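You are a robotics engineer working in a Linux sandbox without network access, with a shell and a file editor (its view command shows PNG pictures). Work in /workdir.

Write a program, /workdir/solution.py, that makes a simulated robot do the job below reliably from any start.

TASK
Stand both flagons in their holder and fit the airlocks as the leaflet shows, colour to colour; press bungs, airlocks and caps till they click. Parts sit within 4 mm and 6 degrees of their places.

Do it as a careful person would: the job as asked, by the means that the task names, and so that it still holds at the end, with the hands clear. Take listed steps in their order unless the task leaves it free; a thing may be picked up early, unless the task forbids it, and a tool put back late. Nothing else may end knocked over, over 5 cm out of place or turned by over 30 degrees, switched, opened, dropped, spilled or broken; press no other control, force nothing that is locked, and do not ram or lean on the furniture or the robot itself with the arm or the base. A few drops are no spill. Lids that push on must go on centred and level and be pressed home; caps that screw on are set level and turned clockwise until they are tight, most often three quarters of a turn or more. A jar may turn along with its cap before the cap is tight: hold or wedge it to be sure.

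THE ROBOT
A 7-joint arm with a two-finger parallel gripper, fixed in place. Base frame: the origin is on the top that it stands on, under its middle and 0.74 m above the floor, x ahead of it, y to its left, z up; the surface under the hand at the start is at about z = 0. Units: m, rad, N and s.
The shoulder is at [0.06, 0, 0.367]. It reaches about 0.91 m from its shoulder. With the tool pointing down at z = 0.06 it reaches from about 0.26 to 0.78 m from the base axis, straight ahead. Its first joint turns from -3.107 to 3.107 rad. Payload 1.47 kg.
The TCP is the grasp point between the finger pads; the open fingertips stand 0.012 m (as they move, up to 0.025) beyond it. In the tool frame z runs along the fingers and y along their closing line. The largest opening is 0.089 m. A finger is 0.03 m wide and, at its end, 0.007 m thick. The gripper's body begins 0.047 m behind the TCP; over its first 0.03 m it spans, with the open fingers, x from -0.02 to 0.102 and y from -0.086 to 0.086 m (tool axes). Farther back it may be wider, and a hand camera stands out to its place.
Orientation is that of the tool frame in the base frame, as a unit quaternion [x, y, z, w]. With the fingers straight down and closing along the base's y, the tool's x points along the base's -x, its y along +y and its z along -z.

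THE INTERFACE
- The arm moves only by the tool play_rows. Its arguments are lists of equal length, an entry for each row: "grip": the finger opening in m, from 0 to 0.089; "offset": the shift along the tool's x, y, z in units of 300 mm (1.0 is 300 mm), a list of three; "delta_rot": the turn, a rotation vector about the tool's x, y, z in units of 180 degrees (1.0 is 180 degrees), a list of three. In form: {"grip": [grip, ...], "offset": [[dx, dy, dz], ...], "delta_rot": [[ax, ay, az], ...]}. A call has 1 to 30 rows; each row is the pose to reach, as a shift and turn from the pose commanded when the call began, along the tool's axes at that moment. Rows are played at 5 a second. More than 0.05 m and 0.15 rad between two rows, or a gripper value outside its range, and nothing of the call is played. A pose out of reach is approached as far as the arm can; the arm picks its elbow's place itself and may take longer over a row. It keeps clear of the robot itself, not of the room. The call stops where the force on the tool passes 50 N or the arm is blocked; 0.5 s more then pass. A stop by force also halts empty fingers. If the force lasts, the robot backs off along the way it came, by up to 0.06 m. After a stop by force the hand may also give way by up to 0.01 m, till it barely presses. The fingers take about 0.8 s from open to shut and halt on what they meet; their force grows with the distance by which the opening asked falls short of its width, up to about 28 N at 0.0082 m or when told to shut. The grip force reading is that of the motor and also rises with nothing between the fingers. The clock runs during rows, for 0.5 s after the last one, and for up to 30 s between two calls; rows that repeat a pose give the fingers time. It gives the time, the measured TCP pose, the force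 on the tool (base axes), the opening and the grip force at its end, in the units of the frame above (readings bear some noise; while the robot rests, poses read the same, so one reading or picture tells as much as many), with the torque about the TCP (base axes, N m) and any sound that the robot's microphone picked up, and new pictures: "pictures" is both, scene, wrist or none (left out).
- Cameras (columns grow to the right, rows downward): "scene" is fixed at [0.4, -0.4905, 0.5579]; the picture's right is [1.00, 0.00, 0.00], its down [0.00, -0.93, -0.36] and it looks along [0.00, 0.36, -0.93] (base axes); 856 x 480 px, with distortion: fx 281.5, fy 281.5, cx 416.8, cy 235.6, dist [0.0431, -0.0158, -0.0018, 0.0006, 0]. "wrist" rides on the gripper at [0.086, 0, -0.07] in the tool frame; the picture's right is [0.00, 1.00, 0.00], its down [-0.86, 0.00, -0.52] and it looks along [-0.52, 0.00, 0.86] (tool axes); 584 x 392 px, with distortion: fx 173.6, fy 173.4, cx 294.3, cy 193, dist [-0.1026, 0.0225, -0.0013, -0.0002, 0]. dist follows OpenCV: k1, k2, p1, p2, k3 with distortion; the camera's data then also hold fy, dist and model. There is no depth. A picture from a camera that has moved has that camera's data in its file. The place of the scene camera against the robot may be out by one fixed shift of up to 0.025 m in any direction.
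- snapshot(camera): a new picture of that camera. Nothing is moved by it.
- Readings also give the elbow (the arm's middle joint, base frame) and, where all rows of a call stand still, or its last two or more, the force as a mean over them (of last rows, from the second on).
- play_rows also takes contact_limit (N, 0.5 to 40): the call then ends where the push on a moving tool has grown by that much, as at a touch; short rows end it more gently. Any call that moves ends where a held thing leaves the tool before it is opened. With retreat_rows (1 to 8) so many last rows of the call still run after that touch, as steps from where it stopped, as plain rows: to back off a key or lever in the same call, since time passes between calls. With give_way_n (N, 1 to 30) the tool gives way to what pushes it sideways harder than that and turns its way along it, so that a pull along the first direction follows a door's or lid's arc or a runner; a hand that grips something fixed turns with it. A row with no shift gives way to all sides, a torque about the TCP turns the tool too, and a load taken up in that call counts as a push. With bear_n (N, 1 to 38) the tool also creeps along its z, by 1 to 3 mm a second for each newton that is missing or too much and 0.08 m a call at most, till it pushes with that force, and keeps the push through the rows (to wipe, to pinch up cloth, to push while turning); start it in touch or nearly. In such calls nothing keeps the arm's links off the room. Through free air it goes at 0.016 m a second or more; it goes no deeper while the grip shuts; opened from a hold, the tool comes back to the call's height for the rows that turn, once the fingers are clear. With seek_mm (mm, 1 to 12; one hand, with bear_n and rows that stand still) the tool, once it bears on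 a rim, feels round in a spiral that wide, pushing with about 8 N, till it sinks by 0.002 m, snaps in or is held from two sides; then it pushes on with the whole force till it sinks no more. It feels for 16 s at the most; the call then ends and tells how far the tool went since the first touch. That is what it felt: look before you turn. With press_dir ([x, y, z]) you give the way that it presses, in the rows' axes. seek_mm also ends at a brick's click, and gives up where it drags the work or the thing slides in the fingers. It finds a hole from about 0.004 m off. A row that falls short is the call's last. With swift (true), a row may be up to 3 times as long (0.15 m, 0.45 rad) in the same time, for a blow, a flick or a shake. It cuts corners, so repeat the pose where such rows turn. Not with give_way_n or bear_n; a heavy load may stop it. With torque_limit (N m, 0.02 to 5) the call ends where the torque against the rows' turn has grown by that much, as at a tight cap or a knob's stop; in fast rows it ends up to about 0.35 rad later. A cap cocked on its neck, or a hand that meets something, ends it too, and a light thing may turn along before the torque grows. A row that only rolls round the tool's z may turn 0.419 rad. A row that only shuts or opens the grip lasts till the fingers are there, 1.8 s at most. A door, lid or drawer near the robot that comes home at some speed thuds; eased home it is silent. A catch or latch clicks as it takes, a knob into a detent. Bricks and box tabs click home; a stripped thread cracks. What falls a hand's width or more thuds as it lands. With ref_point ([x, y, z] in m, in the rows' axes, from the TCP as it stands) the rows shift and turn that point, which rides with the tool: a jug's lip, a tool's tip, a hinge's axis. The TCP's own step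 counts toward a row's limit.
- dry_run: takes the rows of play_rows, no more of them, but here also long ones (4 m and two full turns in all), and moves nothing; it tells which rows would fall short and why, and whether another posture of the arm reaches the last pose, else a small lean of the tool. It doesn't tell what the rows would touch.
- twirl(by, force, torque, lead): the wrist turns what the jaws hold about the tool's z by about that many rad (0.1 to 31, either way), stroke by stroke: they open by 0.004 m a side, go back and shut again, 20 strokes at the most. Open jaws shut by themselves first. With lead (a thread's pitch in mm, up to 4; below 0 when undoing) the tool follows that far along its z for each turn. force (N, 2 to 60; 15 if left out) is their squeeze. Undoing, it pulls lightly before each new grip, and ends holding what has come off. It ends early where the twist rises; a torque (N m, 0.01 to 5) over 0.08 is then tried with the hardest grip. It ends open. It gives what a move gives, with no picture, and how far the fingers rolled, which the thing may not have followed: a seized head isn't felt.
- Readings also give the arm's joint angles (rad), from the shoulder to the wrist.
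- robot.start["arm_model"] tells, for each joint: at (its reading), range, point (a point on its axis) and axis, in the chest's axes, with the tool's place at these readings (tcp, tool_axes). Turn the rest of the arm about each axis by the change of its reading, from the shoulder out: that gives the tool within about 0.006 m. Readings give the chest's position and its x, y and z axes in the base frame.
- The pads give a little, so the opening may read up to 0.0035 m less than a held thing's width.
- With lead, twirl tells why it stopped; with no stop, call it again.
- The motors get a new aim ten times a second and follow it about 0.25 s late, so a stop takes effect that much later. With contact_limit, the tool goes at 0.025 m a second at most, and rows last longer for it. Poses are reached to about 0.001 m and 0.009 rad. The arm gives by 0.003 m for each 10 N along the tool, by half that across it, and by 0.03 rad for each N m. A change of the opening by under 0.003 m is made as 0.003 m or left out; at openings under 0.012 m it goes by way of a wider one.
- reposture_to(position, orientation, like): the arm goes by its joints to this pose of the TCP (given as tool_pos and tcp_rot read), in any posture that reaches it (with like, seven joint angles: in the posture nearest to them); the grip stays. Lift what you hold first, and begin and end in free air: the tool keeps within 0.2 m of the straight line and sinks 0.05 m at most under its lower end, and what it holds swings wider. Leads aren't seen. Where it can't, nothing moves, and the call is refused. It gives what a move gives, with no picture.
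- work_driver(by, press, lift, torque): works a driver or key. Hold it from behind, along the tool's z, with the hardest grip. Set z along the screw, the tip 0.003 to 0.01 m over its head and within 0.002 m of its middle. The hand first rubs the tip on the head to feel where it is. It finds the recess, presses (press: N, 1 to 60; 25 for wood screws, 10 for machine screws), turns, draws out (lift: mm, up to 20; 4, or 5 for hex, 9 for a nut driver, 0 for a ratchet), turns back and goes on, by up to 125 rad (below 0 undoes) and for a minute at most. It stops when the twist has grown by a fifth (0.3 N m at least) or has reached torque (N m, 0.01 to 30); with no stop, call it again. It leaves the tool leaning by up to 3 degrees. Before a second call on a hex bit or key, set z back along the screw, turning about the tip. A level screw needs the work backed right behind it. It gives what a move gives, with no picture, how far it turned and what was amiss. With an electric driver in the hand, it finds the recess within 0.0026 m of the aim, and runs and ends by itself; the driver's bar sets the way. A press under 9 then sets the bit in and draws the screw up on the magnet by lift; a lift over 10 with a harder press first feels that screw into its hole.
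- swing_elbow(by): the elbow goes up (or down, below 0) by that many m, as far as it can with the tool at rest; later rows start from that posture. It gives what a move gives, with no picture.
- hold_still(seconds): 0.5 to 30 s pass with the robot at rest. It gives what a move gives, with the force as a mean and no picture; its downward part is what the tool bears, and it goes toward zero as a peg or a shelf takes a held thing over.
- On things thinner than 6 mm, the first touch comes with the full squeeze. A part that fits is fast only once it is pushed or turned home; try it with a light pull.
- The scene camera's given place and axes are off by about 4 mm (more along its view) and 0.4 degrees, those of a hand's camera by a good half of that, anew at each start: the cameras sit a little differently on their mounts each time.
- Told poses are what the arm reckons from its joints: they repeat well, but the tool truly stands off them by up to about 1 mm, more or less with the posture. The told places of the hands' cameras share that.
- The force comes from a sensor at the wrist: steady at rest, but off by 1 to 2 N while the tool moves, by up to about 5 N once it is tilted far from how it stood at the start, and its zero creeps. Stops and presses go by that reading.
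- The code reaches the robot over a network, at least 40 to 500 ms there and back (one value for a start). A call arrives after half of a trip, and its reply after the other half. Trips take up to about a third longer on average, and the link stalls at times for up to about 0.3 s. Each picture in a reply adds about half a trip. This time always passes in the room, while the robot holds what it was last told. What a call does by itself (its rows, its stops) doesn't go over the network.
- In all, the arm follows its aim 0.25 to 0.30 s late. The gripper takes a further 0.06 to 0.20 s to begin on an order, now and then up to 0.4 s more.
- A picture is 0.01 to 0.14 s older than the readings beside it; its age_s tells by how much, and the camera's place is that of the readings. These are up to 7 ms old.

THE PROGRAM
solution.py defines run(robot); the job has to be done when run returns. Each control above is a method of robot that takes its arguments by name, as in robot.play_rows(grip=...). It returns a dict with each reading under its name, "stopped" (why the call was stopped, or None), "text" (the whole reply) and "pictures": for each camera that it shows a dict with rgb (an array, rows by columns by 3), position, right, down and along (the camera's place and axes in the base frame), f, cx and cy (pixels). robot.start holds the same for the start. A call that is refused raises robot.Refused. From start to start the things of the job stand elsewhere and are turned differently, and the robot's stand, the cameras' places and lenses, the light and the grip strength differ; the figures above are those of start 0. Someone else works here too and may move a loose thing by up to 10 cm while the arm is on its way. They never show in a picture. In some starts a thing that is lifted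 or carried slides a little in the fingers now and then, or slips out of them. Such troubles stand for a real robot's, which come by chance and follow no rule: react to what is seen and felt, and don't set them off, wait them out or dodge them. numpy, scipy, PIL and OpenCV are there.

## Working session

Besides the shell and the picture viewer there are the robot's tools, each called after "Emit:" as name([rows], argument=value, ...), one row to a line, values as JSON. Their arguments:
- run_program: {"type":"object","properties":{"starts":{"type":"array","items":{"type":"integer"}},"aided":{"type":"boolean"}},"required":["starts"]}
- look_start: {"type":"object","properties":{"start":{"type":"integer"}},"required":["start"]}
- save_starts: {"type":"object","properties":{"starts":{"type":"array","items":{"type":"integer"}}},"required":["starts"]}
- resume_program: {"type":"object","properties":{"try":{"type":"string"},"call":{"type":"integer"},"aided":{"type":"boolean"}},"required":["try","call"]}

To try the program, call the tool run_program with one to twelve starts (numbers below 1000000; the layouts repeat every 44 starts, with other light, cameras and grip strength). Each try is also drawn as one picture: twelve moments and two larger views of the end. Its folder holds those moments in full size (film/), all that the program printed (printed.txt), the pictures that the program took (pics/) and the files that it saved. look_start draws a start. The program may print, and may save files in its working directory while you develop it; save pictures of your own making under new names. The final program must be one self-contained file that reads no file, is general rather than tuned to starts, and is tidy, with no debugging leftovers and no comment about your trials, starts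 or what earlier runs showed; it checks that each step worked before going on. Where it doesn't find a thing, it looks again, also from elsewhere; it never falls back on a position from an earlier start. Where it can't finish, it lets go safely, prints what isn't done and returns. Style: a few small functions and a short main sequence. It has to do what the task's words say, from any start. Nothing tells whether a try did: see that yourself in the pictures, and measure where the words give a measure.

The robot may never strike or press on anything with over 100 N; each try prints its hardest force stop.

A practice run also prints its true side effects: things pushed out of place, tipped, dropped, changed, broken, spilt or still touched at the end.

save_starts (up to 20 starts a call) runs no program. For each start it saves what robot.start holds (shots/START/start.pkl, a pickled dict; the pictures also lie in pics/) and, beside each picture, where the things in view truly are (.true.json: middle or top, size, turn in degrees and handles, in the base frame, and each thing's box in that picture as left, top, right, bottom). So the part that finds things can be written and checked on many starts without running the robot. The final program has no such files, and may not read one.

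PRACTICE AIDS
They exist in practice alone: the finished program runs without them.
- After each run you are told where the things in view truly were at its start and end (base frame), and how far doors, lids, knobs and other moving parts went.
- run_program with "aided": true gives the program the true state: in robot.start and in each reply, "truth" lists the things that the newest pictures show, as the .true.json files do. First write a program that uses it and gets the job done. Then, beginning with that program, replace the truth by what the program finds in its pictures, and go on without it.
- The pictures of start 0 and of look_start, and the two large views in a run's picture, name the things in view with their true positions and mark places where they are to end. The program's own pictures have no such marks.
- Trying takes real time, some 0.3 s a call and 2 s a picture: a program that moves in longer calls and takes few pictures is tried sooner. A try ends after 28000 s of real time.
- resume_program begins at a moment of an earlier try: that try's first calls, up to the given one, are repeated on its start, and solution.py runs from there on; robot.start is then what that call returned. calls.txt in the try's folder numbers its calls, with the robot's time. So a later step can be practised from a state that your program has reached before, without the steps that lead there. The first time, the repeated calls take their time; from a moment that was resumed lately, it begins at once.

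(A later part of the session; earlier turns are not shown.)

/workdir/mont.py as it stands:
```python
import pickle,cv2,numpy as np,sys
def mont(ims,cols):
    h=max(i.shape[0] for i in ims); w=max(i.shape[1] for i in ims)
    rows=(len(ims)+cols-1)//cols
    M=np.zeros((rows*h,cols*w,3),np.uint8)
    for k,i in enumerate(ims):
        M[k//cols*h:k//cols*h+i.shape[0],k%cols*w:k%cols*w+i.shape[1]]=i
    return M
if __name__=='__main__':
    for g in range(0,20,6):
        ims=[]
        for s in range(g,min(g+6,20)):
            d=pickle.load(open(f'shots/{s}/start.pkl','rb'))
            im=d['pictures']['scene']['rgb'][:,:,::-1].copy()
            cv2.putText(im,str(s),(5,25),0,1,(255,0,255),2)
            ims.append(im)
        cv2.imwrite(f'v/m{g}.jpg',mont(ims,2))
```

```bash
cd /workdir; python3 -c "
import pickle,json,numpy as np
seen={}
for s in range(48):
    for c in ('scene','wrist'):
        for t in json.load(open(f'shots/{s}/pics/000_{c}.true.json'))['things']:
            seen.setdefault(t['name'],[]).append((s,t))
for n,l in seen.items():
    print(n,len(l),l[0], set(tuple(t.get('size',())) for s,t in l))
"
python3 - <<'E'
import pickle,cv2,numpy as np,json
from mont import mont
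ims=[]
for s in (7,13,15,23,24,27,30,41,42,44,25,29):
    d=pickle.load(open(f'shots/{s}/start.pkl','rb'))
    im=d['pictures']['scene']['rgb'][:,:,::-1].copy()
    T=json.load(open(f'shots/{s}/pics/000_scene.true.json'))['things']
    b=np.array([t['box'] for t in T if t['name'] in('red airlock','yellow airlock')])
    c=((b[:,:2].min(0)+b[:,2:].max(0))//2)
    x=int(np.clip(c[0]-140,0,856-280)); y=int(np.clip(c[1]-110,0,480-220))
    im=cv2.resize(im[y:y+220,x:x+280],None,fx=1.8,fy=1.8,interpolation=cv2.INTER_CUBIC)
    cv2.putText(im,str(s),(5,25),0,1,(255,0,255),2)
    ims.append(im)
cv2.imwrite('v/odd.jpg',mont(ims,4))
E
```

```text
flower brew flagon 96 (0, {'name': 'flower brew flagon', 'centre': [0.085, -0.208, 0.068], 'size': [0.072, 0.072, 0.135], 'yaw': 80.0, 'tilt': 0, 'foot_top_z': [0.0, 0.135], 'box': [213, 151, 283, 214]}) {(0.072, 0.072, 0.135)}
airlock bell 192 (0, {'name': 'airlock bell', 'centre': [0.378, -0.687, 0.016], 'size': [0.022, 0.022, 0.032], 'yaw': 60.0, 'tilt': 0, 'foot_top_z': [0.0, 0.032], 'box': [390, 473, 406, 502]}) {(0.022, 0.022, 0.032)}
root brew flagon 96 (0, {'name': 'root brew flagon', 'centre': [0.366, -0.392, 0.068], 'size': [0.072, 0.072, 0.135], 'yaw': 82.0, 'tilt': 0, 'foot_top_z': [0.0, 0.135], 'box': [372, 257, 416, 306]}) {(0.072, 0.072, 0.135)}
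yellow bung 96 (0, {'name': 'yellow bung', 'centre': [0.107, -0.585, 0.014], 'size': [0.037, 0.037, 0.027], 'yaw': 141.0, 'tilt': 0, 'foot_top_z': [0.0, 0.027], 'box': [211, 394, 242, 423]}) {(0.037, 0.037, 0.027)}
yellow airlock 96 (0, {'name': 'yellow airlock', 'centre': [0.305, -0.183, 0.017], 'size': [0.034, 0.034, 0.074], 'yaw': -81.0, 'tilt': 90, 'foot_top_z': [0.0, 0.034], 'box': [361, 167, 378, 203]}) {(0.034, 0.034, 0.074)}
yellow airlock cap 96 (0, {'name': 'yellow airlock cap', 'centre': [0.262, -0.657, 0.006], 'size': [0.041, 0.041, 0.011], 'yaw': -21.0, 'tilt': 0, 'foot_top_z': [0.0, 0.011], 'box': [308, 443, 338, 479]}) {(0.041, 0.041, 0.011)}
red bung 96 (0, {'name': 'red bung', 'centre': [0.353, -0.517, 0.014], 'size': [0.037, 0.037, 0.027], 'yaw': -120.0, 'tilt': 0, 'foot_top_z': [0.0, 0.027], 'box': [375, 347, 397, 372]}) {(0.037, 0.037, 0.027)}
red airlock 96 (0, {'name': 'red airlock', 'centre': [0.267, -0.652, 0.028], 'size': [0.034, 0.034, 0.074], 'yaw': -95.0, 'tilt': 90, 'foot_top_z': [0.011, 0.045], 'box': [296, 446, 351, 483]}) {(0.034, 0.034, 0.074)}
red airlock cap 96 (0, {'name': 'red airlock cap', 'centre': [0.381, -0.242, 0.006], 'size': [0.041, 0.041, 0.011], 'yaw': -62.0, 'tilt': 0, 'foot_top_z': [0.0, 0.011], 'box': [396, 205, 416, 224]}) {(0.041, 0.041, 0.011)}
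airlock leaflet 40 (2, {'name': 'airlock leaflet', 'centre': [-0.101, -0.471, 0.133], 'size': [0.42, 0.193, 0.265], 'yaw': 92.0, 'tilt': 0, 'foot_top_z': [0.0, 0.265], 'box': [231, 38, 515, 244]}) {(0.42, 0.193, 0.265)}
airlock block 66 (2, {'name': 'airlock block', 'centre': [0.083, -0.46, 0.017], 'size': [0.13, 0.045, 0.034], 'yaw': 90.0, 'tilt': 0, 'foot_top_z': [0.0, 0.034], 'box': [387, 238, 456, 277]}) {(0.13, 0.045, 0.034)}
leaf blotter 10 (7, {'name': 'leaf blotter', 'centre': [0.64, -0.48, 0.016], 'size': [0.2, 0.056, 0.003], 'yaw': -135.0, 'tilt': 0, 'foot_top_z': [0.014, 0.017]}) {(0.2, 0.056, 0.003)}
short slatted rest 10 (7, {'name': 'short slatted rest', 'centre': [0.67, -0.511, 0.007], 'size': [0.158, 0.134, 0.014], 'yaw': 135.0, 'tilt': 0, 'foot_top_z': [0.0, 0.014]}) {(0.158, 0.134, 0.014)}
corrugated card 4 (25, {'name': 'corrugated card', 'centre': [0.072, 0.287, 0.016], 'size': [0.2, 0.056, 0.004], 'yaw': 90.0, 'tilt': 0, 'foot_top_z': [0.014, 0.018], 'box': [432, 226, 455, 241]}) {(0.2, 0.056, 0.004)}
wing nut 2 (25, {'name': 'wing nut', 'centre': [-0.055, 0.342, 0.009], 'size': [0.033, 0.014, 0.018], 'yaw': 15.0, 'tilt': 0, 'foot_top_z': [0.0, 0.018], 'box': [405, 224, 414, 230]}) {(0.033, 0.014, 0.018)}
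```

View /workdir/v/odd.jpg

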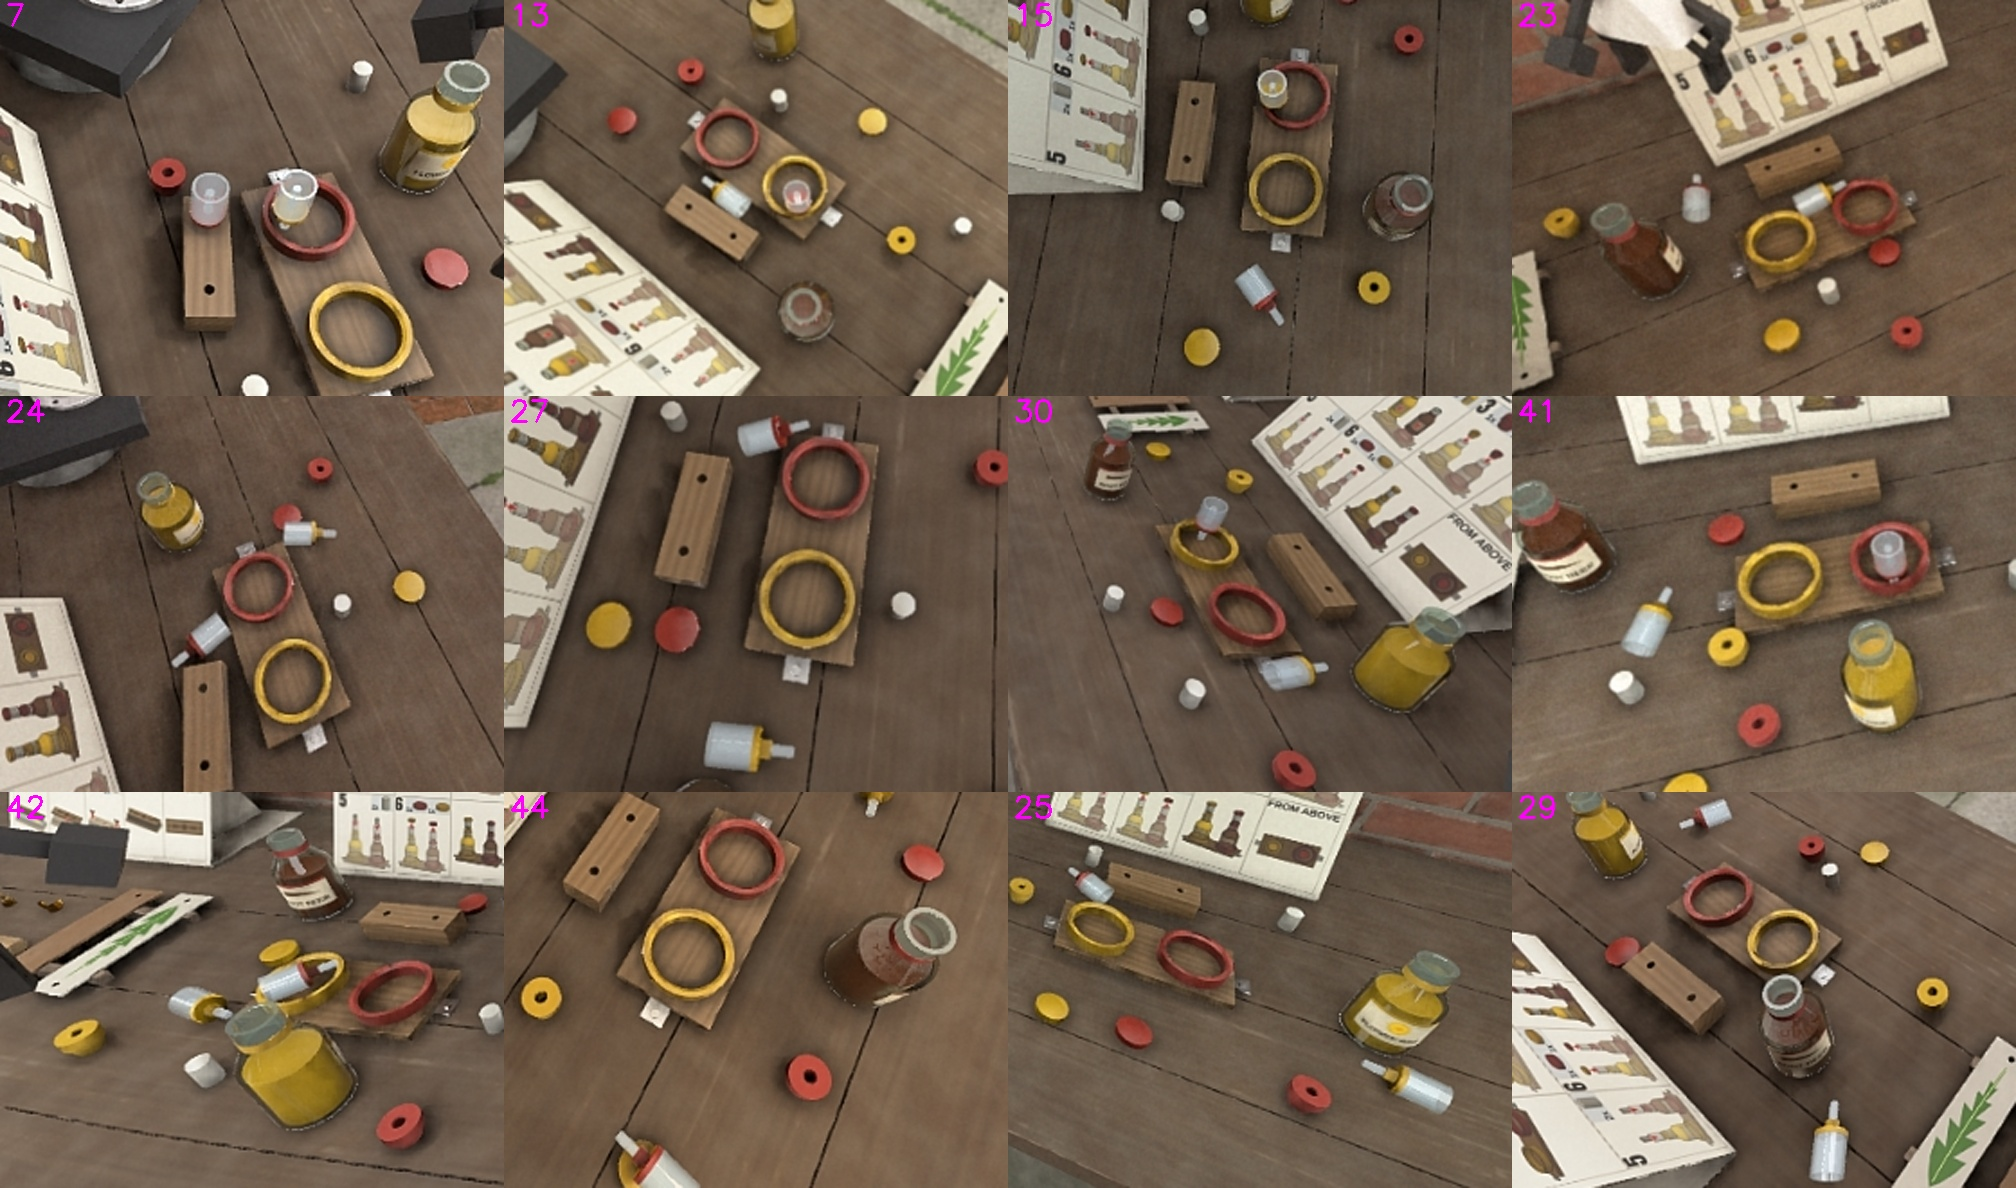

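```bash
cd /workdir; python3 - <<'E'
import pickle,cv2,numpy as np,json
from mont import mont
d=pickle.load(open(f'shots/7/start.pkl','rb'))
im=d['pictures']['scene']['rgb'][:,:,::-1].copy()
src=np.float32([[186,427],[198,66],[359,180],[404,394]])
H=cv2.getPerspectiveTransform(src,np.float32([[0,0],[1260,0],[1260,900],[0,900]]))
cv2.imwrite('v/leaf.jpg',cv2.warpPerspective(im,H,(1260,900),flags=cv2.INTER_CUBIC))
E
```

```text
(no output)
```

View /workdir/v/leaf.jpg

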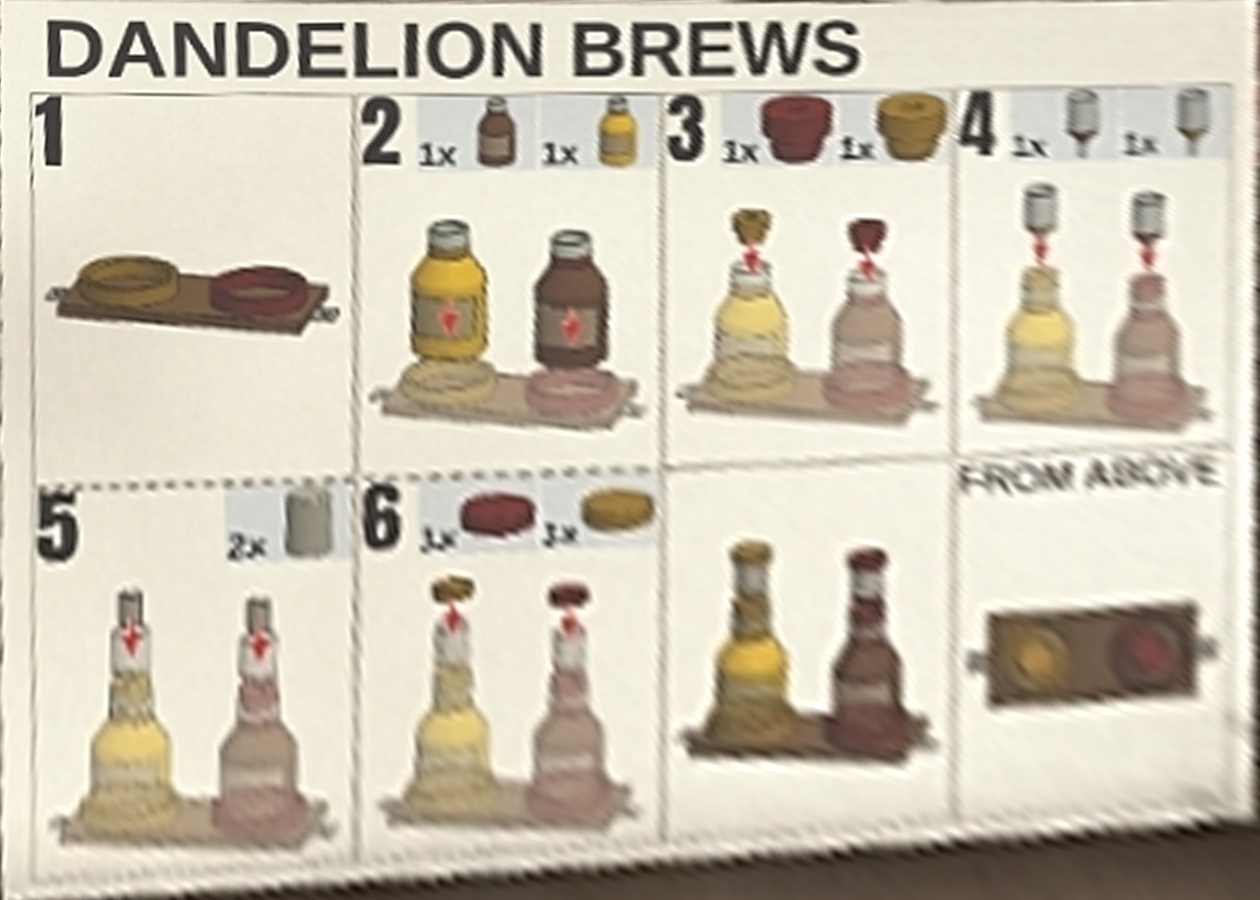

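```bash
cd /workdir
cat > lib0.py <<'E'
import numpy as np, pickle
from scipy.spatial.transform import Rotation as Rot
def unit(v):
    v=np.asarray(v,float); return v/np.linalg.norm(v)
def frame(z,y):
    z=unit(z); y=np.asarray(y,float); y=unit(y-z*(y@z)); return np.c_[np.cross(y,z),y,z]
def rv(v): return Rot.from_rotvec(v).as_matrix()
def down(yaw,tilt=0):
    "camera side (tool x) toward heading yaw; tilt>0 turns about tool y"
    x=np.array([np.cos(yaw),np.sin(yaw),0]); z=np.array([0,0,-1.]); return np.c_[x,np.cross(z,x),z]@rv([0,tilt,0])
class Arm:
    def __init__(s,robot):
        s.r=robot; s.last=robot.start; s.grip=min(0.089,robot.start['finger_gap']); s.n=0; s.log=[]
    @property
    def p(s): return np.array(s.last['tool_pos'])
    @property
    def R(s): return Rot.from_quat(s.last['tcp_rot']).as_matrix()
    def rows(s,p,R,step=0.04,astep=0.13):
        d=s.R.T@(np.asarray(p)-s.p); w=Rot.from_matrix(s.R.T@R).as_rotvec()
        n=max(1,int(np.ceil(max(np.linalg.norm(d)/step,np.linalg.norm(w)/astep))))
        n=min(n,30)
        f=np.arange(1,n+1)[:,None]/n
        return dict(grip=[s.grip]*n,offset=(f*d/0.3).tolist(),delta_rot=(f*w/np.pi).tolist())
    def move(s,p,R=None,grip=None,step=0.04,**k):
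        if grip is not None: s.grip=grip
        s.last=s.r.play_rows(**s.rows(p,s.R if R is None else R,step),**k)
        if s.last['stopped']: print('STOP',s.last['stopped'])
        return s.last
    def still(s,n=1,grip=None,**k):
        if grip is not None: s.grip=grip
        s.last=s.r.play_rows(grip=[s.grip]*n,offset=[[0,0,0]]*n,delta_rot=[[0,0,0]]*n,**k); return s.last
    def jump(s,p,R,like=None):
        k={} if like is None else dict(like=list(map(float,like)))
        s.last=s.r.reposture_to(position=list(map(float,p)),orientation=Rot.from_matrix(R).as_quat().tolist(),**k); return s.last
    def snap(s,cam='wrist',tag=''):
        r=s.r.snapshot(camera=cam); pic=r['pictures'][cam]
        pickle.dump(dict(pic=pic,truth=r.get('truth'),p=s.p,R=s.R,tag=tag,q=s.last['joint angles'],gap=s.last['finger_gap']),open(f'snap{s.n:03d}.pkl','wb')); s.n+=1
        return r
    def show(s,tag=''):
        l=s.last; print(tag,'p',l['tool_pos'],'F',l['ft_force'],'T',l['torque'],'gap',l['finger_gap'],l['grip_force'],'stop',l['stopped'],{k:v for k,v in l.items() if k not in('text','pictures','truth','tool_pos','ft_force','torque','finger_gap','grip_force','stopped','tcp_rot','joint angles','elbow','chest position','chest axes','arm_model','time_s')})
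def truth(r,name):
    t=r['truth']
    if isinstance(t,dict): t=t.get('things',t)
    return [x for x in t if x['name']==name]
CAM=np.array([0.086,0,-0.07]); LOOK=unit([-0.5184,0,0.8552])
E
cat > exp.py <<'E'
def run(robot):
    a=Arm(robot); print(robot.start['truth'])
    S=robot.start
    for name,z in (('red bung',.014),('yellow airlock cap',.006),('airlock bell',.016),('yellow airlock',.017)):
        c=np.array(truth(S,name)[0]['centre'])
        h=np.arctan2(c[1],c[0])+np.pi
        a.move(c+[0,0,0.2],down(h))
        a.move(c+[0,0,0.08],down(h)); r=a.snap(tag=name)
        a.move(c+[0,0,0.02],down(h)); r=a.snap(tag=name)
        a.show(name)
        a.move(c+[0,0,0.2],down(h))
    print(r.keys(), r['text'])
    print(a.last['text'])
    c=np.array(truth(S,'flower brew flagon')[0]['centre'])
    h=np.arctan2(c[1],c[0])+np.pi
    a.move(c+[0,0,0.2],down(h))
    a.move(c+[0,0,0.12],down(h)); a.snap(tag='flagon')
    a.move(c+[0,0,0.06],down(h)); a.snap(tag='flagon')
    a.move(c+[0,0,0.2],down(h))
    a.move([0.42,-0.2,0.2],down(2.7)); a.snap(tag='holder');a.snap('scene')
    a.move([0.42,-0.2,0.08],down(2.7)); a.snap(tag='holder');a.snap('scene')
    print(robot.dry_run(**a.rows([0.9,-0.3,0.05],a.R)))
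    print(robot.dry_run(**a.rows([0.15,-0.1,0.05],a.R)))
    print(robot.dry_run(**a.rows([0.4,-0.1,0.15],a.R)))
E
cat lib0.py exp.py > solution.py
```

```text
(no output)
```

Emit:
run_program(starts=[1], aided=true)

```text
start 1: the program ran to its end; ended at 35 s after 39 calls; force stops 0; side effects: none; picture: runs/005_start1/film.png
truly, at the start (base frame, m): flower brew flagon middle [0.326, 0.065, 0.068], turned -130.0 degrees; airlock bell middle [0.65, -0.234, 0.016], turned -179.0 degrees; root brew flagon middle [0.563, -0.448, 0.068], turned 35.0 degrees; airlock bell middle [0.467, -0.086, 0.016], turned 64.0 degrees; yellow bung middle [0.62, -0.165, 0.014], turned -82.0 degrees; yellow airlock middle [0.515, -0.363, 0.017], turned -179.0 degrees; yellow airlock cap middle [0.508, -0.157, 0.006], turned 74.0 degrees; red bung middle [0.543, -0.044, 0.014], turned -126.0 degrees; red airlock middle [0.419, -0.458, 0.017], turned 25.0 degrees; red airlock cap middle [0.262, -0.244, 0.006], turned -139.0 degrees
truly, at the end (base frame, m): flower brew flagon middle [0.326, 0.065, 0.068], turned -130.0 degrees; airlock bell middle [0.65, -0.234, 0.016], turned -179.0 degrees; root brew flagon middle [0.563, -0.448, 0.068], turned 35.0 degrees; airlock bell middle [0.467, -0.086, 0.016], turned 64.0 degrees; yellow bung middle [0.62, -0.165, 0.014], turned -82.0 degrees; yellow airlock middle [0.515, -0.363, 0.017], turned -179.0 degrees; yellow airlock cap middle [0.508, -0.157, 0.006], turned 74.0 degrees; red bung middle [0.543, -0.044, 0.014], turned -126.0 degrees; red airlock middle [0.419, -0.458, 0.017], turned 25.0 degrees; red airlock cap middle [0.262, -0.244, 0.006], turned -139.0 degrees; airlock block middle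 [0.349, -0.302, 0.017], turned 135.0 degrees; airlock leaflet middle [0.184, -0.432, 0.133], turned 134.0 degrees; leaf blotter middle [0.675, -0.516, 0.016], turned -135.0 degrees
': -139.0, 'tilt': 0, 'foot_top_z': [0.0, 0.011]}, {'name': 'airlock block', 'centre': [0.349, -0.302, 0.017], 'size': [0.13, 0.045, 0.034], 'yaw': 135.0, 'tilt': 0, 'foot_top_z': [0.0, 0.034]}, {'name': 'airlock leaflet', 'centre': [0.184, -0.432, 0.133], 'size': [0.42, 0.193, 0.265], 'yaw': 134.0, 'tilt': 0, 'foot_top_z': [0.0, 0.265]}, {'name': 'leaf blotter', 'centre': [0.675, -0.516, 0.016], 'size': [0.2, 0.056, 0.003], 'yaw': -135.0, 'tilt': 0, 'foot_top_z': [0.014, 0.017]}], 'pictures': {}}
{'stopped': None, 'text': 'every row is in reach', 'every row is in reach': '', 'truth': [{'name': 'flower brew flagon', 'centre': [0.326, 0.065, 0.068], 'size': [0.072, 0.072, 0.135], 'yaw': -130.0, 'tilt': 0, 'foot_top_z': [0.0, 0.135]}, {'name': 'airlock bell', 'centre': [0.65, -0.234, 0.016], 'size': [0.022, 0.022, 0.032], 'yaw': -179.0, 'tilt': 0, 'foot_top_z': [0.0, 0.032]}, {'name': 'root brew flagon', 'centre': [0.563, -0.448, 0.068], 'size': [0.072, 0.072, 0.135], 'yaw': 35.0, 'tilt': 0, 'foot_top_z': [0.0, 0.135]}, {'name': 'airlock bell', 'centre': [0.467, -0.086, 0.016], 'size': [0.022, 0.022, 0.032], 'yaw': 64.0, 'tilt': 0, 'foot_top_z': [0.0, 0.032]}, {'name': 'yellow bung', 'centre': [0.62, -0.165, 0.014], 'size': [0.037, 0.037, 0.027], 'yaw': -82.0, 'tilt': 0, 'foot_top_z': [0.0, 0.027]}, {'name': 'yellow airlock', 'centre': [0.515, -0.363, 0.017], 'size': [0.034, 0.034, 0.074], 'yaw': -179.0, 'tilt': 90, 'foot_top_z': [0.0, 0.034]}, {'name': 'yellow airlock cap', 'centre': [0.508, -0.157, 0.006], 'size': [0.041, 0.041, 0.011], 'yaw': 74.0, 'tilt': 0, 'foot_top_z': [0.0, 0.011]}, {'name':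 'red bung', 'centre': [0.543, -0.044, 0.014], 'size': [0.037, 0.037, 0.027], 'yaw': -126.0, 'tilt': 0, 'foot_top_z': [0.0, 0.027]}, {'name': 'red airlock', 'centre': [0.419, -0.458, 0.017], 'size': [0.034, 0.034, 0.074], 'yaw': 25.0, 'tilt': 90, 'foot_top_z': [0.0, 0.034]}, {'name': 'red airlock cap', 'centre': [0.262, -0.244, 0.006], 'size': [0.041, 0.041, 0.011], 'yaw': -139.0, 'tilt': 0, 'foot_top_z': [0.0, 0.011]}, {'name': 'airlock block', 'centre': [0.349, -0.302, 0.017], 'size': [0.13, 0.045, 0.034], 'yaw': 135.0, 'tilt': 0, 'foot_top_z': [0.0, 0.034]}, {'name': 'airlock leaflet', 'centre': [0.184, -0.432, 0.133], 'size': [0.42, 0.193, 0.265], 'yaw': 134.0, 'tilt': 0, 'foot_top_z': [0.0, 0.265]}, {'name': 'leaf blotter', 'centre': [0.675, -0.516, 0.016], 'size': [0.2, 0.056, 0.003], 'yaw': -135.0, 'tilt': 0, 'foot_top_z': [0.014, 0.017]}], 'pictures': {}}
```

```bash
cd /workdir; ls runs/005_start1 runs/005_start1/pics | head -70 | tr '\n' ' '; sed -e "s/'truth': \[.*//" runs/005_start1/printed.txt | cut -c1-600 | tail -n +2; head -8 runs/005_start1/calls.txt | cut -c1-200
python3 - <<'E'
import pickle,cv2,numpy as np,glob
from mont import mont
ims=[]
for f in sorted(glob.glob('runs/005_start1/snap*.pkl')):
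    d=pickle.load(open(f,'rb')); im=d['pic']['rgb'][:,:,::-1].copy()
    if im.shape[1]==584: ims.append(im)
cv2.imwrite('v/a.jpg',mont(ims,3))
E
```

```text
runs/005_start1: calls.txt film film.png pics printed.txt snap000.pkl snap001.pkl snap002.pkl snap003.pkl snap004.pkl snap005.pkl snap006.pkl snap007.pkl snap008.pkl snap009.pkl snap010.pkl snap011.pkl snap012.pkl snap013.pkl solution.py  runs/005_start1/pics: 000_scene.json 000_scene.png 000_wrist.json 000_wrist.png 003_wrist.json 003_wrist.png 005_wrist.json 005_wrist.png 010_wrist.json 010_wrist.png 012_wrist.json 012_wrist.png 017_wrist.json 017_wrist.png 019_wrist.json 019_wrist.png 024_wrist.json 024_wrist.png 026_wrist.json 026_wrist.png 031_wrist.json 031_wrist.png 034_wrist.json 034_wrist.png 037_wrist.json 037_wrist.png 038_scene.json 038_scene.png 040_wrist.json 040_wrist.png 041_scene.json 041_scene.png red bung p [0.5428, -0.0447, 0.0341] F [0.2, -0.1, 0.0] T [0.02, 0.02, 0.01] gap 0.0888 0.0 stop None {"joints allow a turn about the tool's z of": [6.109, -0.698]}
yellow airlock cap p [0.5082, -0.1573, 0.0263] F [0.2, 0.2, -0.1] T [-0.03, 0.04, 0.0] gap 0.0888 0.1 stop None {"joints allow a turn about the tool's z of": [6.109, -0.698]}
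airlock bell p [0.6498, -0.235, 0.0359] F [0.4, 0.0, 0.4] T [0.0, 0.06, -0.01] gap 0.0888 0.0 stop None {"joints allow a turn about the tool's z of": [6.109, -0.349]}
yellow airlock p [0.5141, -0.363, 0.0366] F [0.1, -0.4, 0.0] T [0.04, 0.01, 0.0] gap 0.0888 0.0 stop None {"joints allow a turn about the tool's z of": [6.109, -0.524]}
dict_keys(['stopped', 'text', 'taken', 'truth', 'pictures']) taken
time_s: 22.4
tool_pos: [0.5141, -0.3632, 0.2169]
tcp_rot: [0.303, 0.953, 0.003, 0.001]
ft_force: [0.0, -0.5, -0.5]
torque: [0.07, 0.02, -0.01]
finger_gap: 0.0888
grip_force: 0.0
joint angles: [1.604, -0.869, -1.984, 1.66, -0.843, 1.197, -2.7]
elbow: [0.1159, -0.2359, 0.54]
joints allow a turn about the tool's z of: [6.109, -0.349]
chest position: [-0.0, -0.0001, 0.3669]
chest axes: [[1.0, 0.0, 0.0], [0.0, 1.0, 0.0], [0.0, 0.0, 1.0]]
{'stopped': None, 'text': 'would fall short: row 9, 10, 11, 12, 13 (row 9: the arm is stretched; short by 0.022 m and 0.0 rad; no clear posture reaches the last pose from here)', 'would fall short': 'row 9, 10, 11, 12, 13 (row 9: the arm is stretched; short by 0.022 m and 0.0 rad; no clear posture reaches the last pose from here)', 
{'stopped': None, 'text': "would fall short: row 7, 8 (row 7: the arm would meet the robot's body; short by 0.017 m and 0.0 rad; no clear posture reaches the last pose from here; it does with the tool turned by [0.227, 0.471, 0.0] rad about the base axes)", 'would fall short': "row 7, 8 (row 7: the arm would meet the robot's body; short by 0.017 m and 0.0 rad; no clear posture reaches the last pose from here; it does with the tool turned by [0.227, 0.471, 0.0] rad about the base axes)", 
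{'stopped': None, 'text': 'every row is in reach', 'every row is in reach': '', 
1 1.8 s play_rows
2 3.0 s play_rows
3 3.0 s snapshot
4 4.1 s play_rows
5 4.2 s snapshot
6 5.9 s play_rows
7 7.1 s play_rows
8 8.3 s play_rows
```

View /workdir/v/a.jpg

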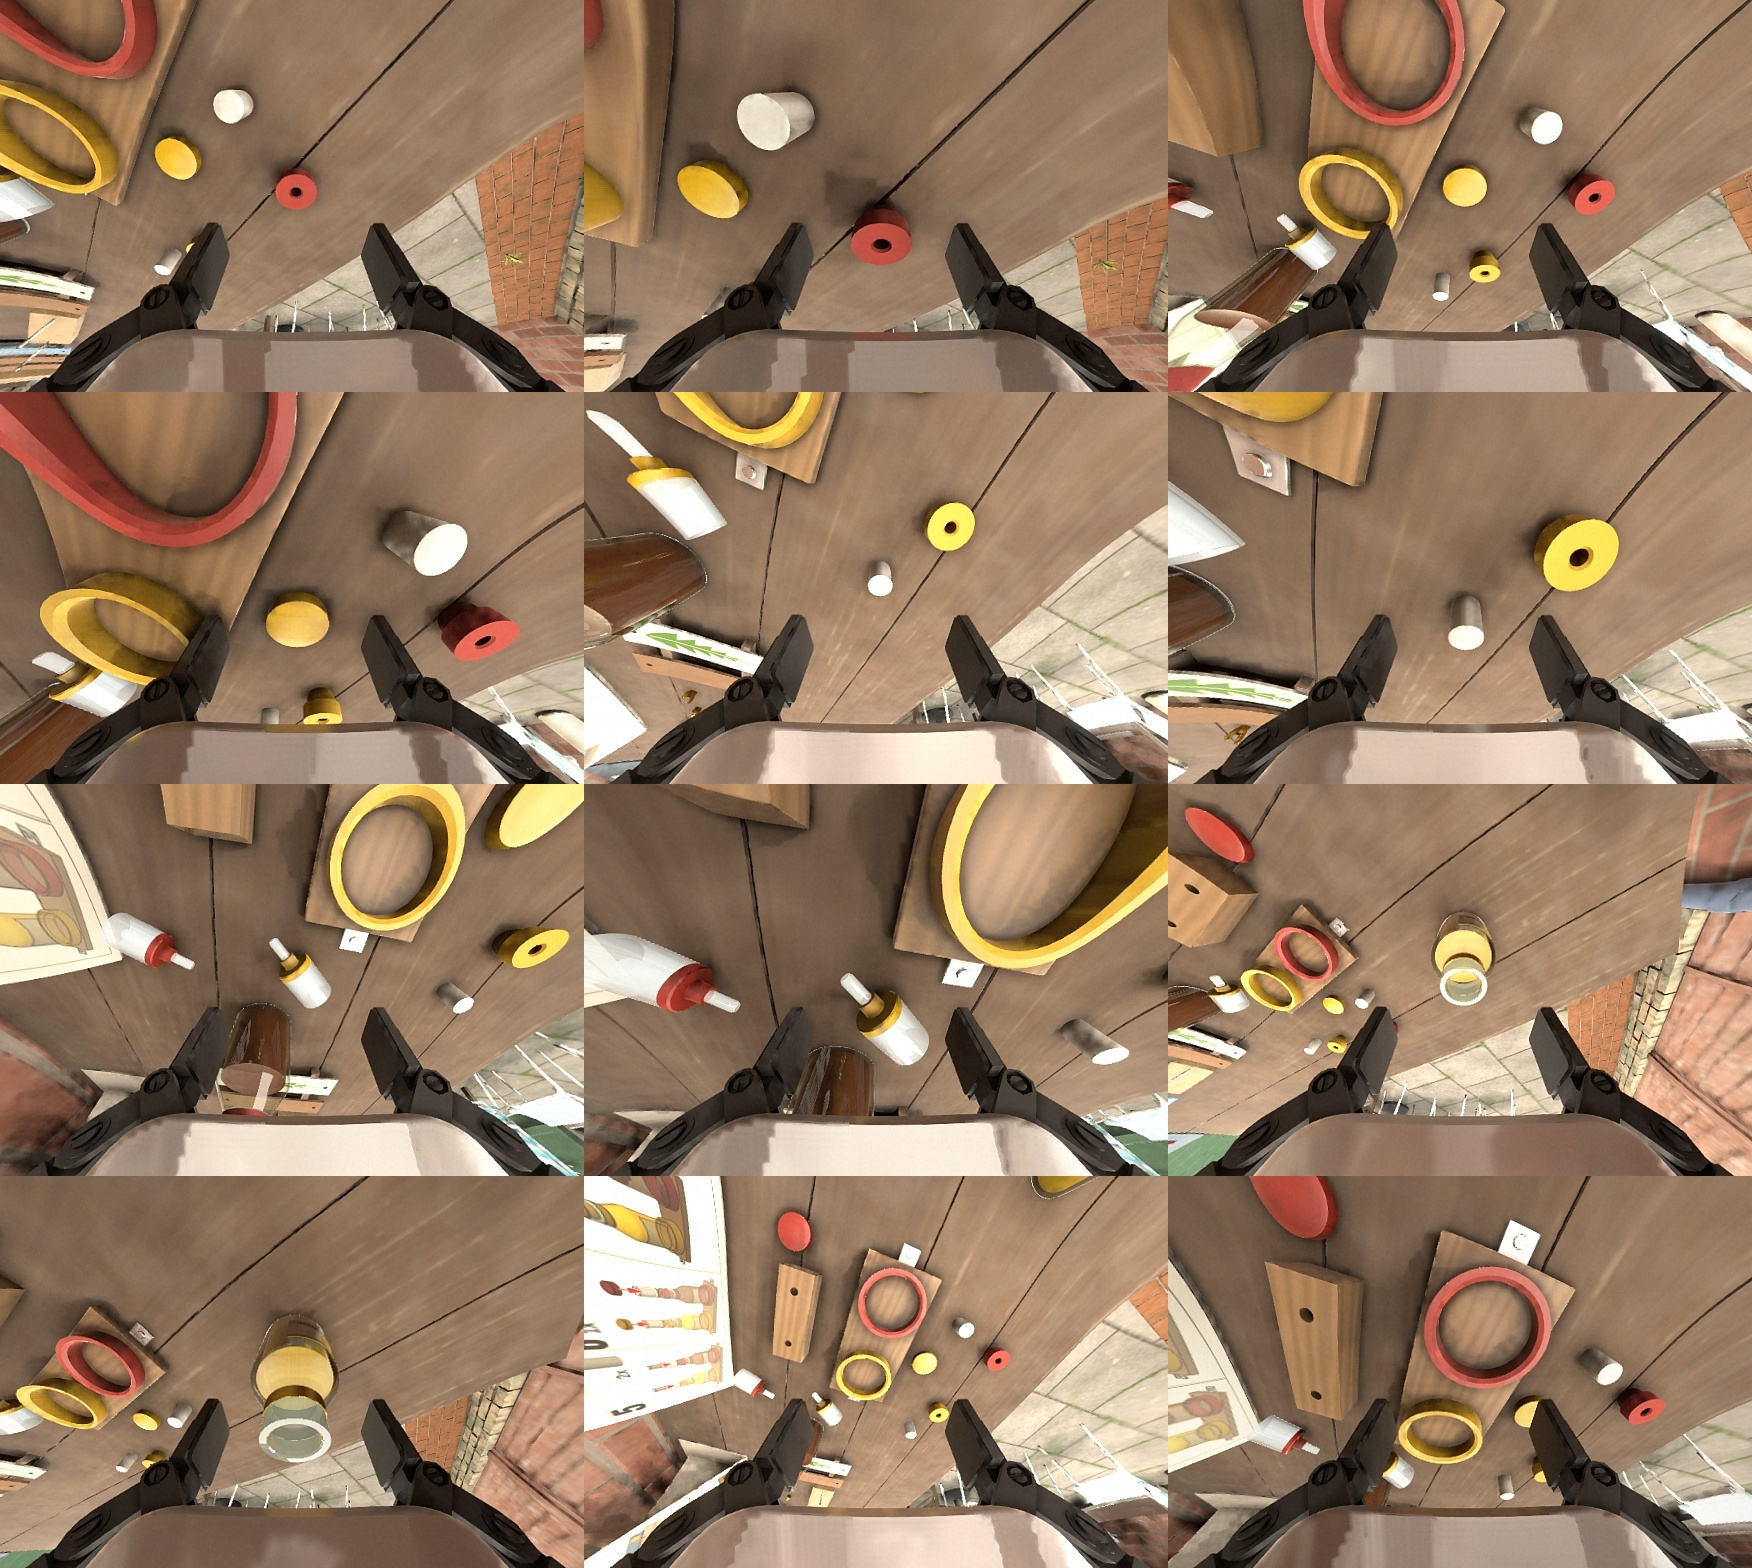

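```bash
cd /workdir; python3 - <<'E'
import pickle,cv2,numpy as np,glob
from mont import mont
ims=[]
for n,(x,y) in ((1,(297,230)),(3,(297,230)),(5,(297,230)),(7,(297,230)),(9,(297,220)),(8,(297,170)),(7,(95,205)),(1,(150,160))):
    d=pickle.load(open(f'runs/005_start1/snap{n:03d}.pkl','rb')); im=d['pic']['rgb'][:,:,::-1].copy()
    h=80 if n in(9,8) or x<200 else 50
    ims.append(cv2.resize(im[y-h:y+h,x-h:x+h],(440,440),interpolation=cv2.INTER_CUBIC))
cv2.imwrite('v/a.jpg',mont(ims,4))
ims=[]
for n in (11,13):
    d=pickle.load(open(f'runs/005_start1/snap{n:03d}.pkl','rb')); im=d['pic']['rgb'][:,:,::-1].copy(); ims.append(im)
cv2.imwrite('v/b.jpg',mont(ims,2))
E
```

```text
(no output)
```

View /workdir/v/a.jpg

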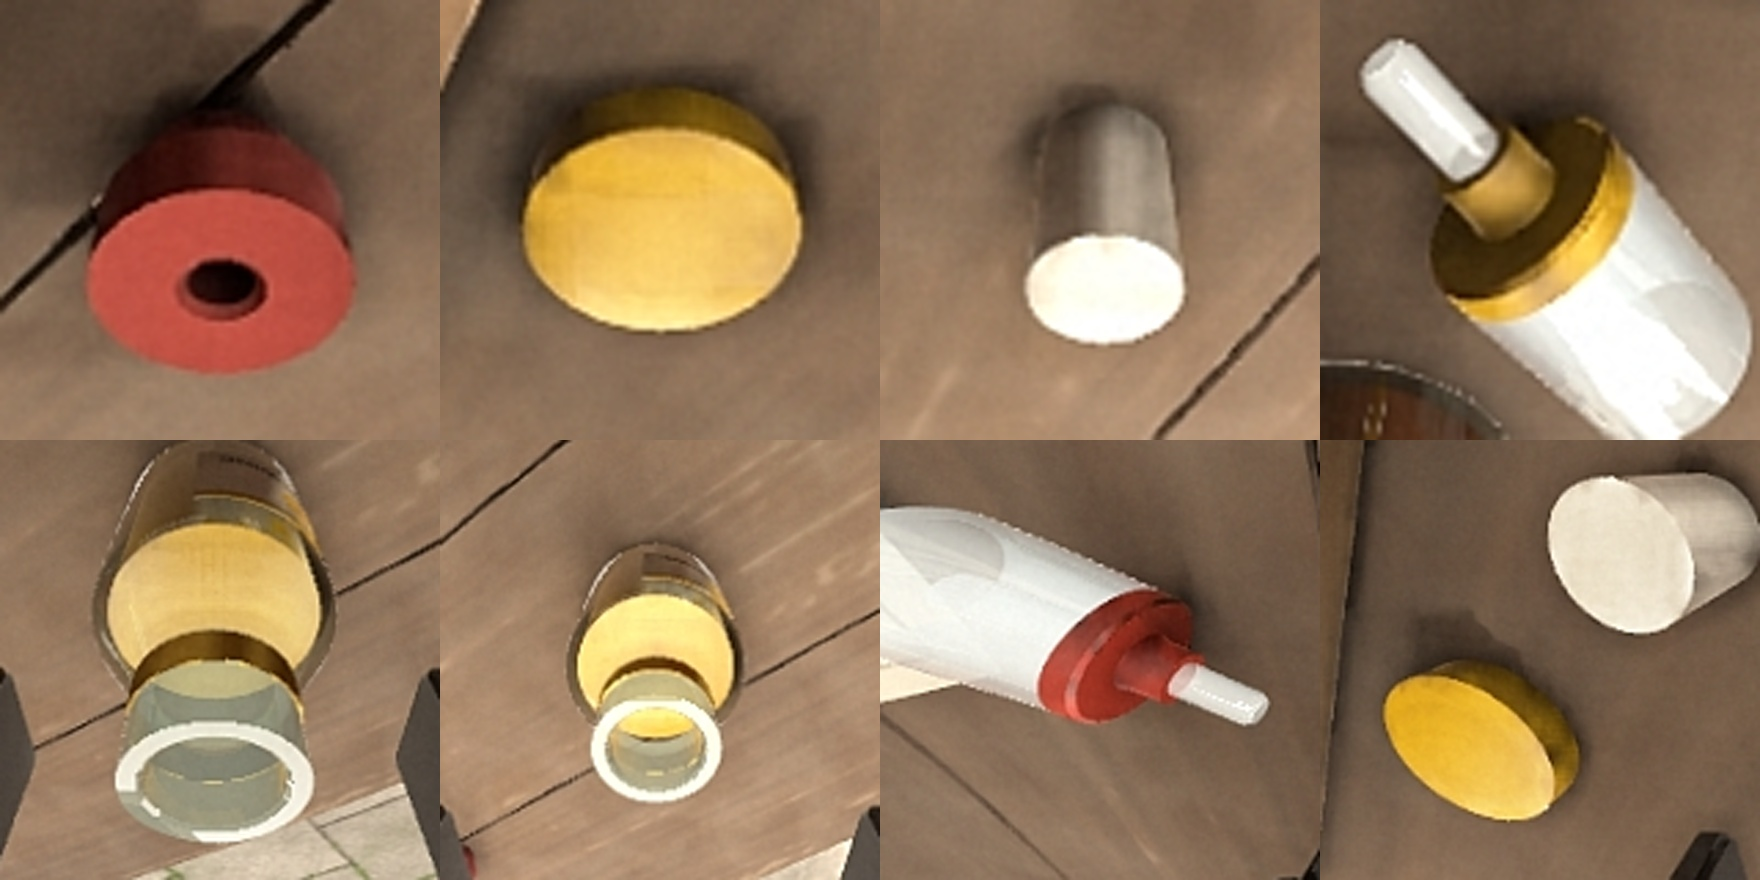

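View /workdir/v/b.jpg

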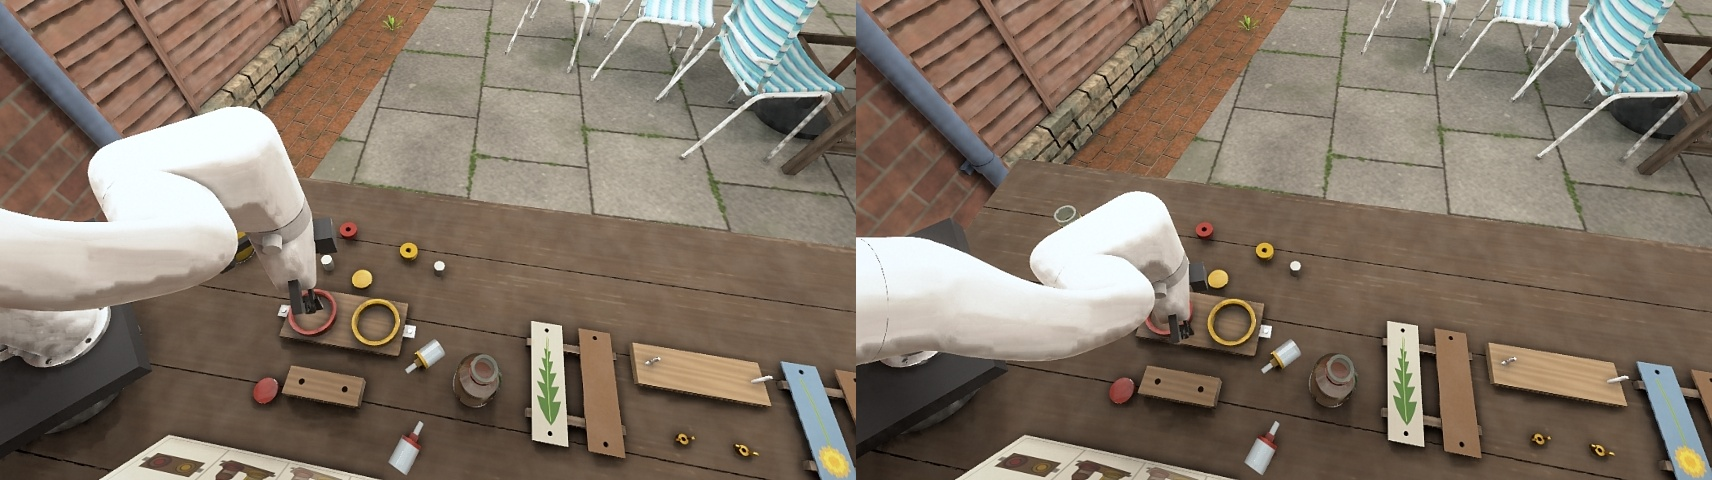

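```bash
cd /workdir; cat > geo.py <<'E'
import numpy as np, cv2, pickle
def project(pic,P):
    P=np.asarray(P,float)
    q=(P-pic['position'])@np.c_[pic['right'],pic['down'],pic['along']]
    x,y=q[...,0]/q[...,2],q[...,1]/q[...,2]
    k1,k2,p1,p2,k3=pic['dist']; r=x*x+y*y; g=1+r*(k1+r*(k2+r*k3))
    return np.stack([pic['cx']+pic['f']*(x*g+2*p1*x*y+p2*(r+2*x*x)),pic['cy']+pic['fy']*(y*g+p1*(r+2*y*y)+2*p2*x*y)],-1)
def ray(pic,uv):
    K=np.array([[pic['f'],0,pic['cx']],[0,pic['fy'],pic['cy']],[0,0,1]])
    n=cv2.undistortPointsIter(np.asarray(uv,float).reshape(-1,1,2),K,np.asarray(pic['dist'],float),None,None,(3,50,1e-9)).reshape(-1,2)
    return np.c_[n,np.ones(len(n))]@np.array([pic['right'],pic['down'],pic['along']])
def onz(pic,uv,z):
    d=ray(pic,uv); return pic['position']+d*((z-pic['position'][2])/d[:,2])[:,None]
def planeview(pic,c,ex,ey,half,res):
    g=np.arange(-half,half,res); P=np.asarray(c)+g[None,:,None]*np.asarray(ex)+g[:,None,None]*np.asarray(ey)
    uv=project(pic,P).astype(np.float32)
    return cv2.remap(pic['rgb'],uv[...,0],uv[...,1],cv2.INTER_CUBIC)
def grid(im,half,res,step=0.01):
    im=im.copy()
    for k in np.arange(-np.floor(half/step),np.floor(half/step)+1):
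        i=int(round((k*step+half)/res)); c=(255,0,255) if k==0 else (0,255,255)
        im[i:i+1,::4]=c; im[::4,i:i+1]=c
    return im
def load(run,n):
    import glob
    return pickle.load(open(glob.glob(f'runs/{run:03d}_*/snap{n:03d}.pkl')[0],'rb'))
E
python3 - <<'E'
from geo import *
from mont import mont
ims=[]
for n,uv in ((10,(307,127)),(12,(320,150)),(2,(220,40))):
    p=load(5,n)['pic']; c=onz(p,[uv],0.028)[0]; print(c)
    if n==10: c0=c
    ims.append(grid(planeview(p,c0,[1,0,0],[0,-1,0],0.06,0.00025),0.06,0.00025)[:,:,::-1])
for n in (8,9):
    p=load(5,n)['pic']
    ims.append(grid(planeview(p,[0.326,0.065,0.135],[1,0,0],[0,-1,0],0.03,0.000125),0.03,0.000125,0.005)[:,:,::-1])
p=load(5,1)['pic']
ims.append(grid(planeview(p,[0.543,-0.044,0.027],[1,0,0],[0,-1,0],0.03,0.000125),0.03,0.000125,0.005)[:,:,::-1])
cv2.imwrite('v/a.jpg',mont(ims,3))
E
```

```text
[ 0.38842492 -0.1667263   0.028     ]
[ 0.3856208  -0.16327055  0.028     ]
[ 0.38616764 -0.166064    0.028     ]
```

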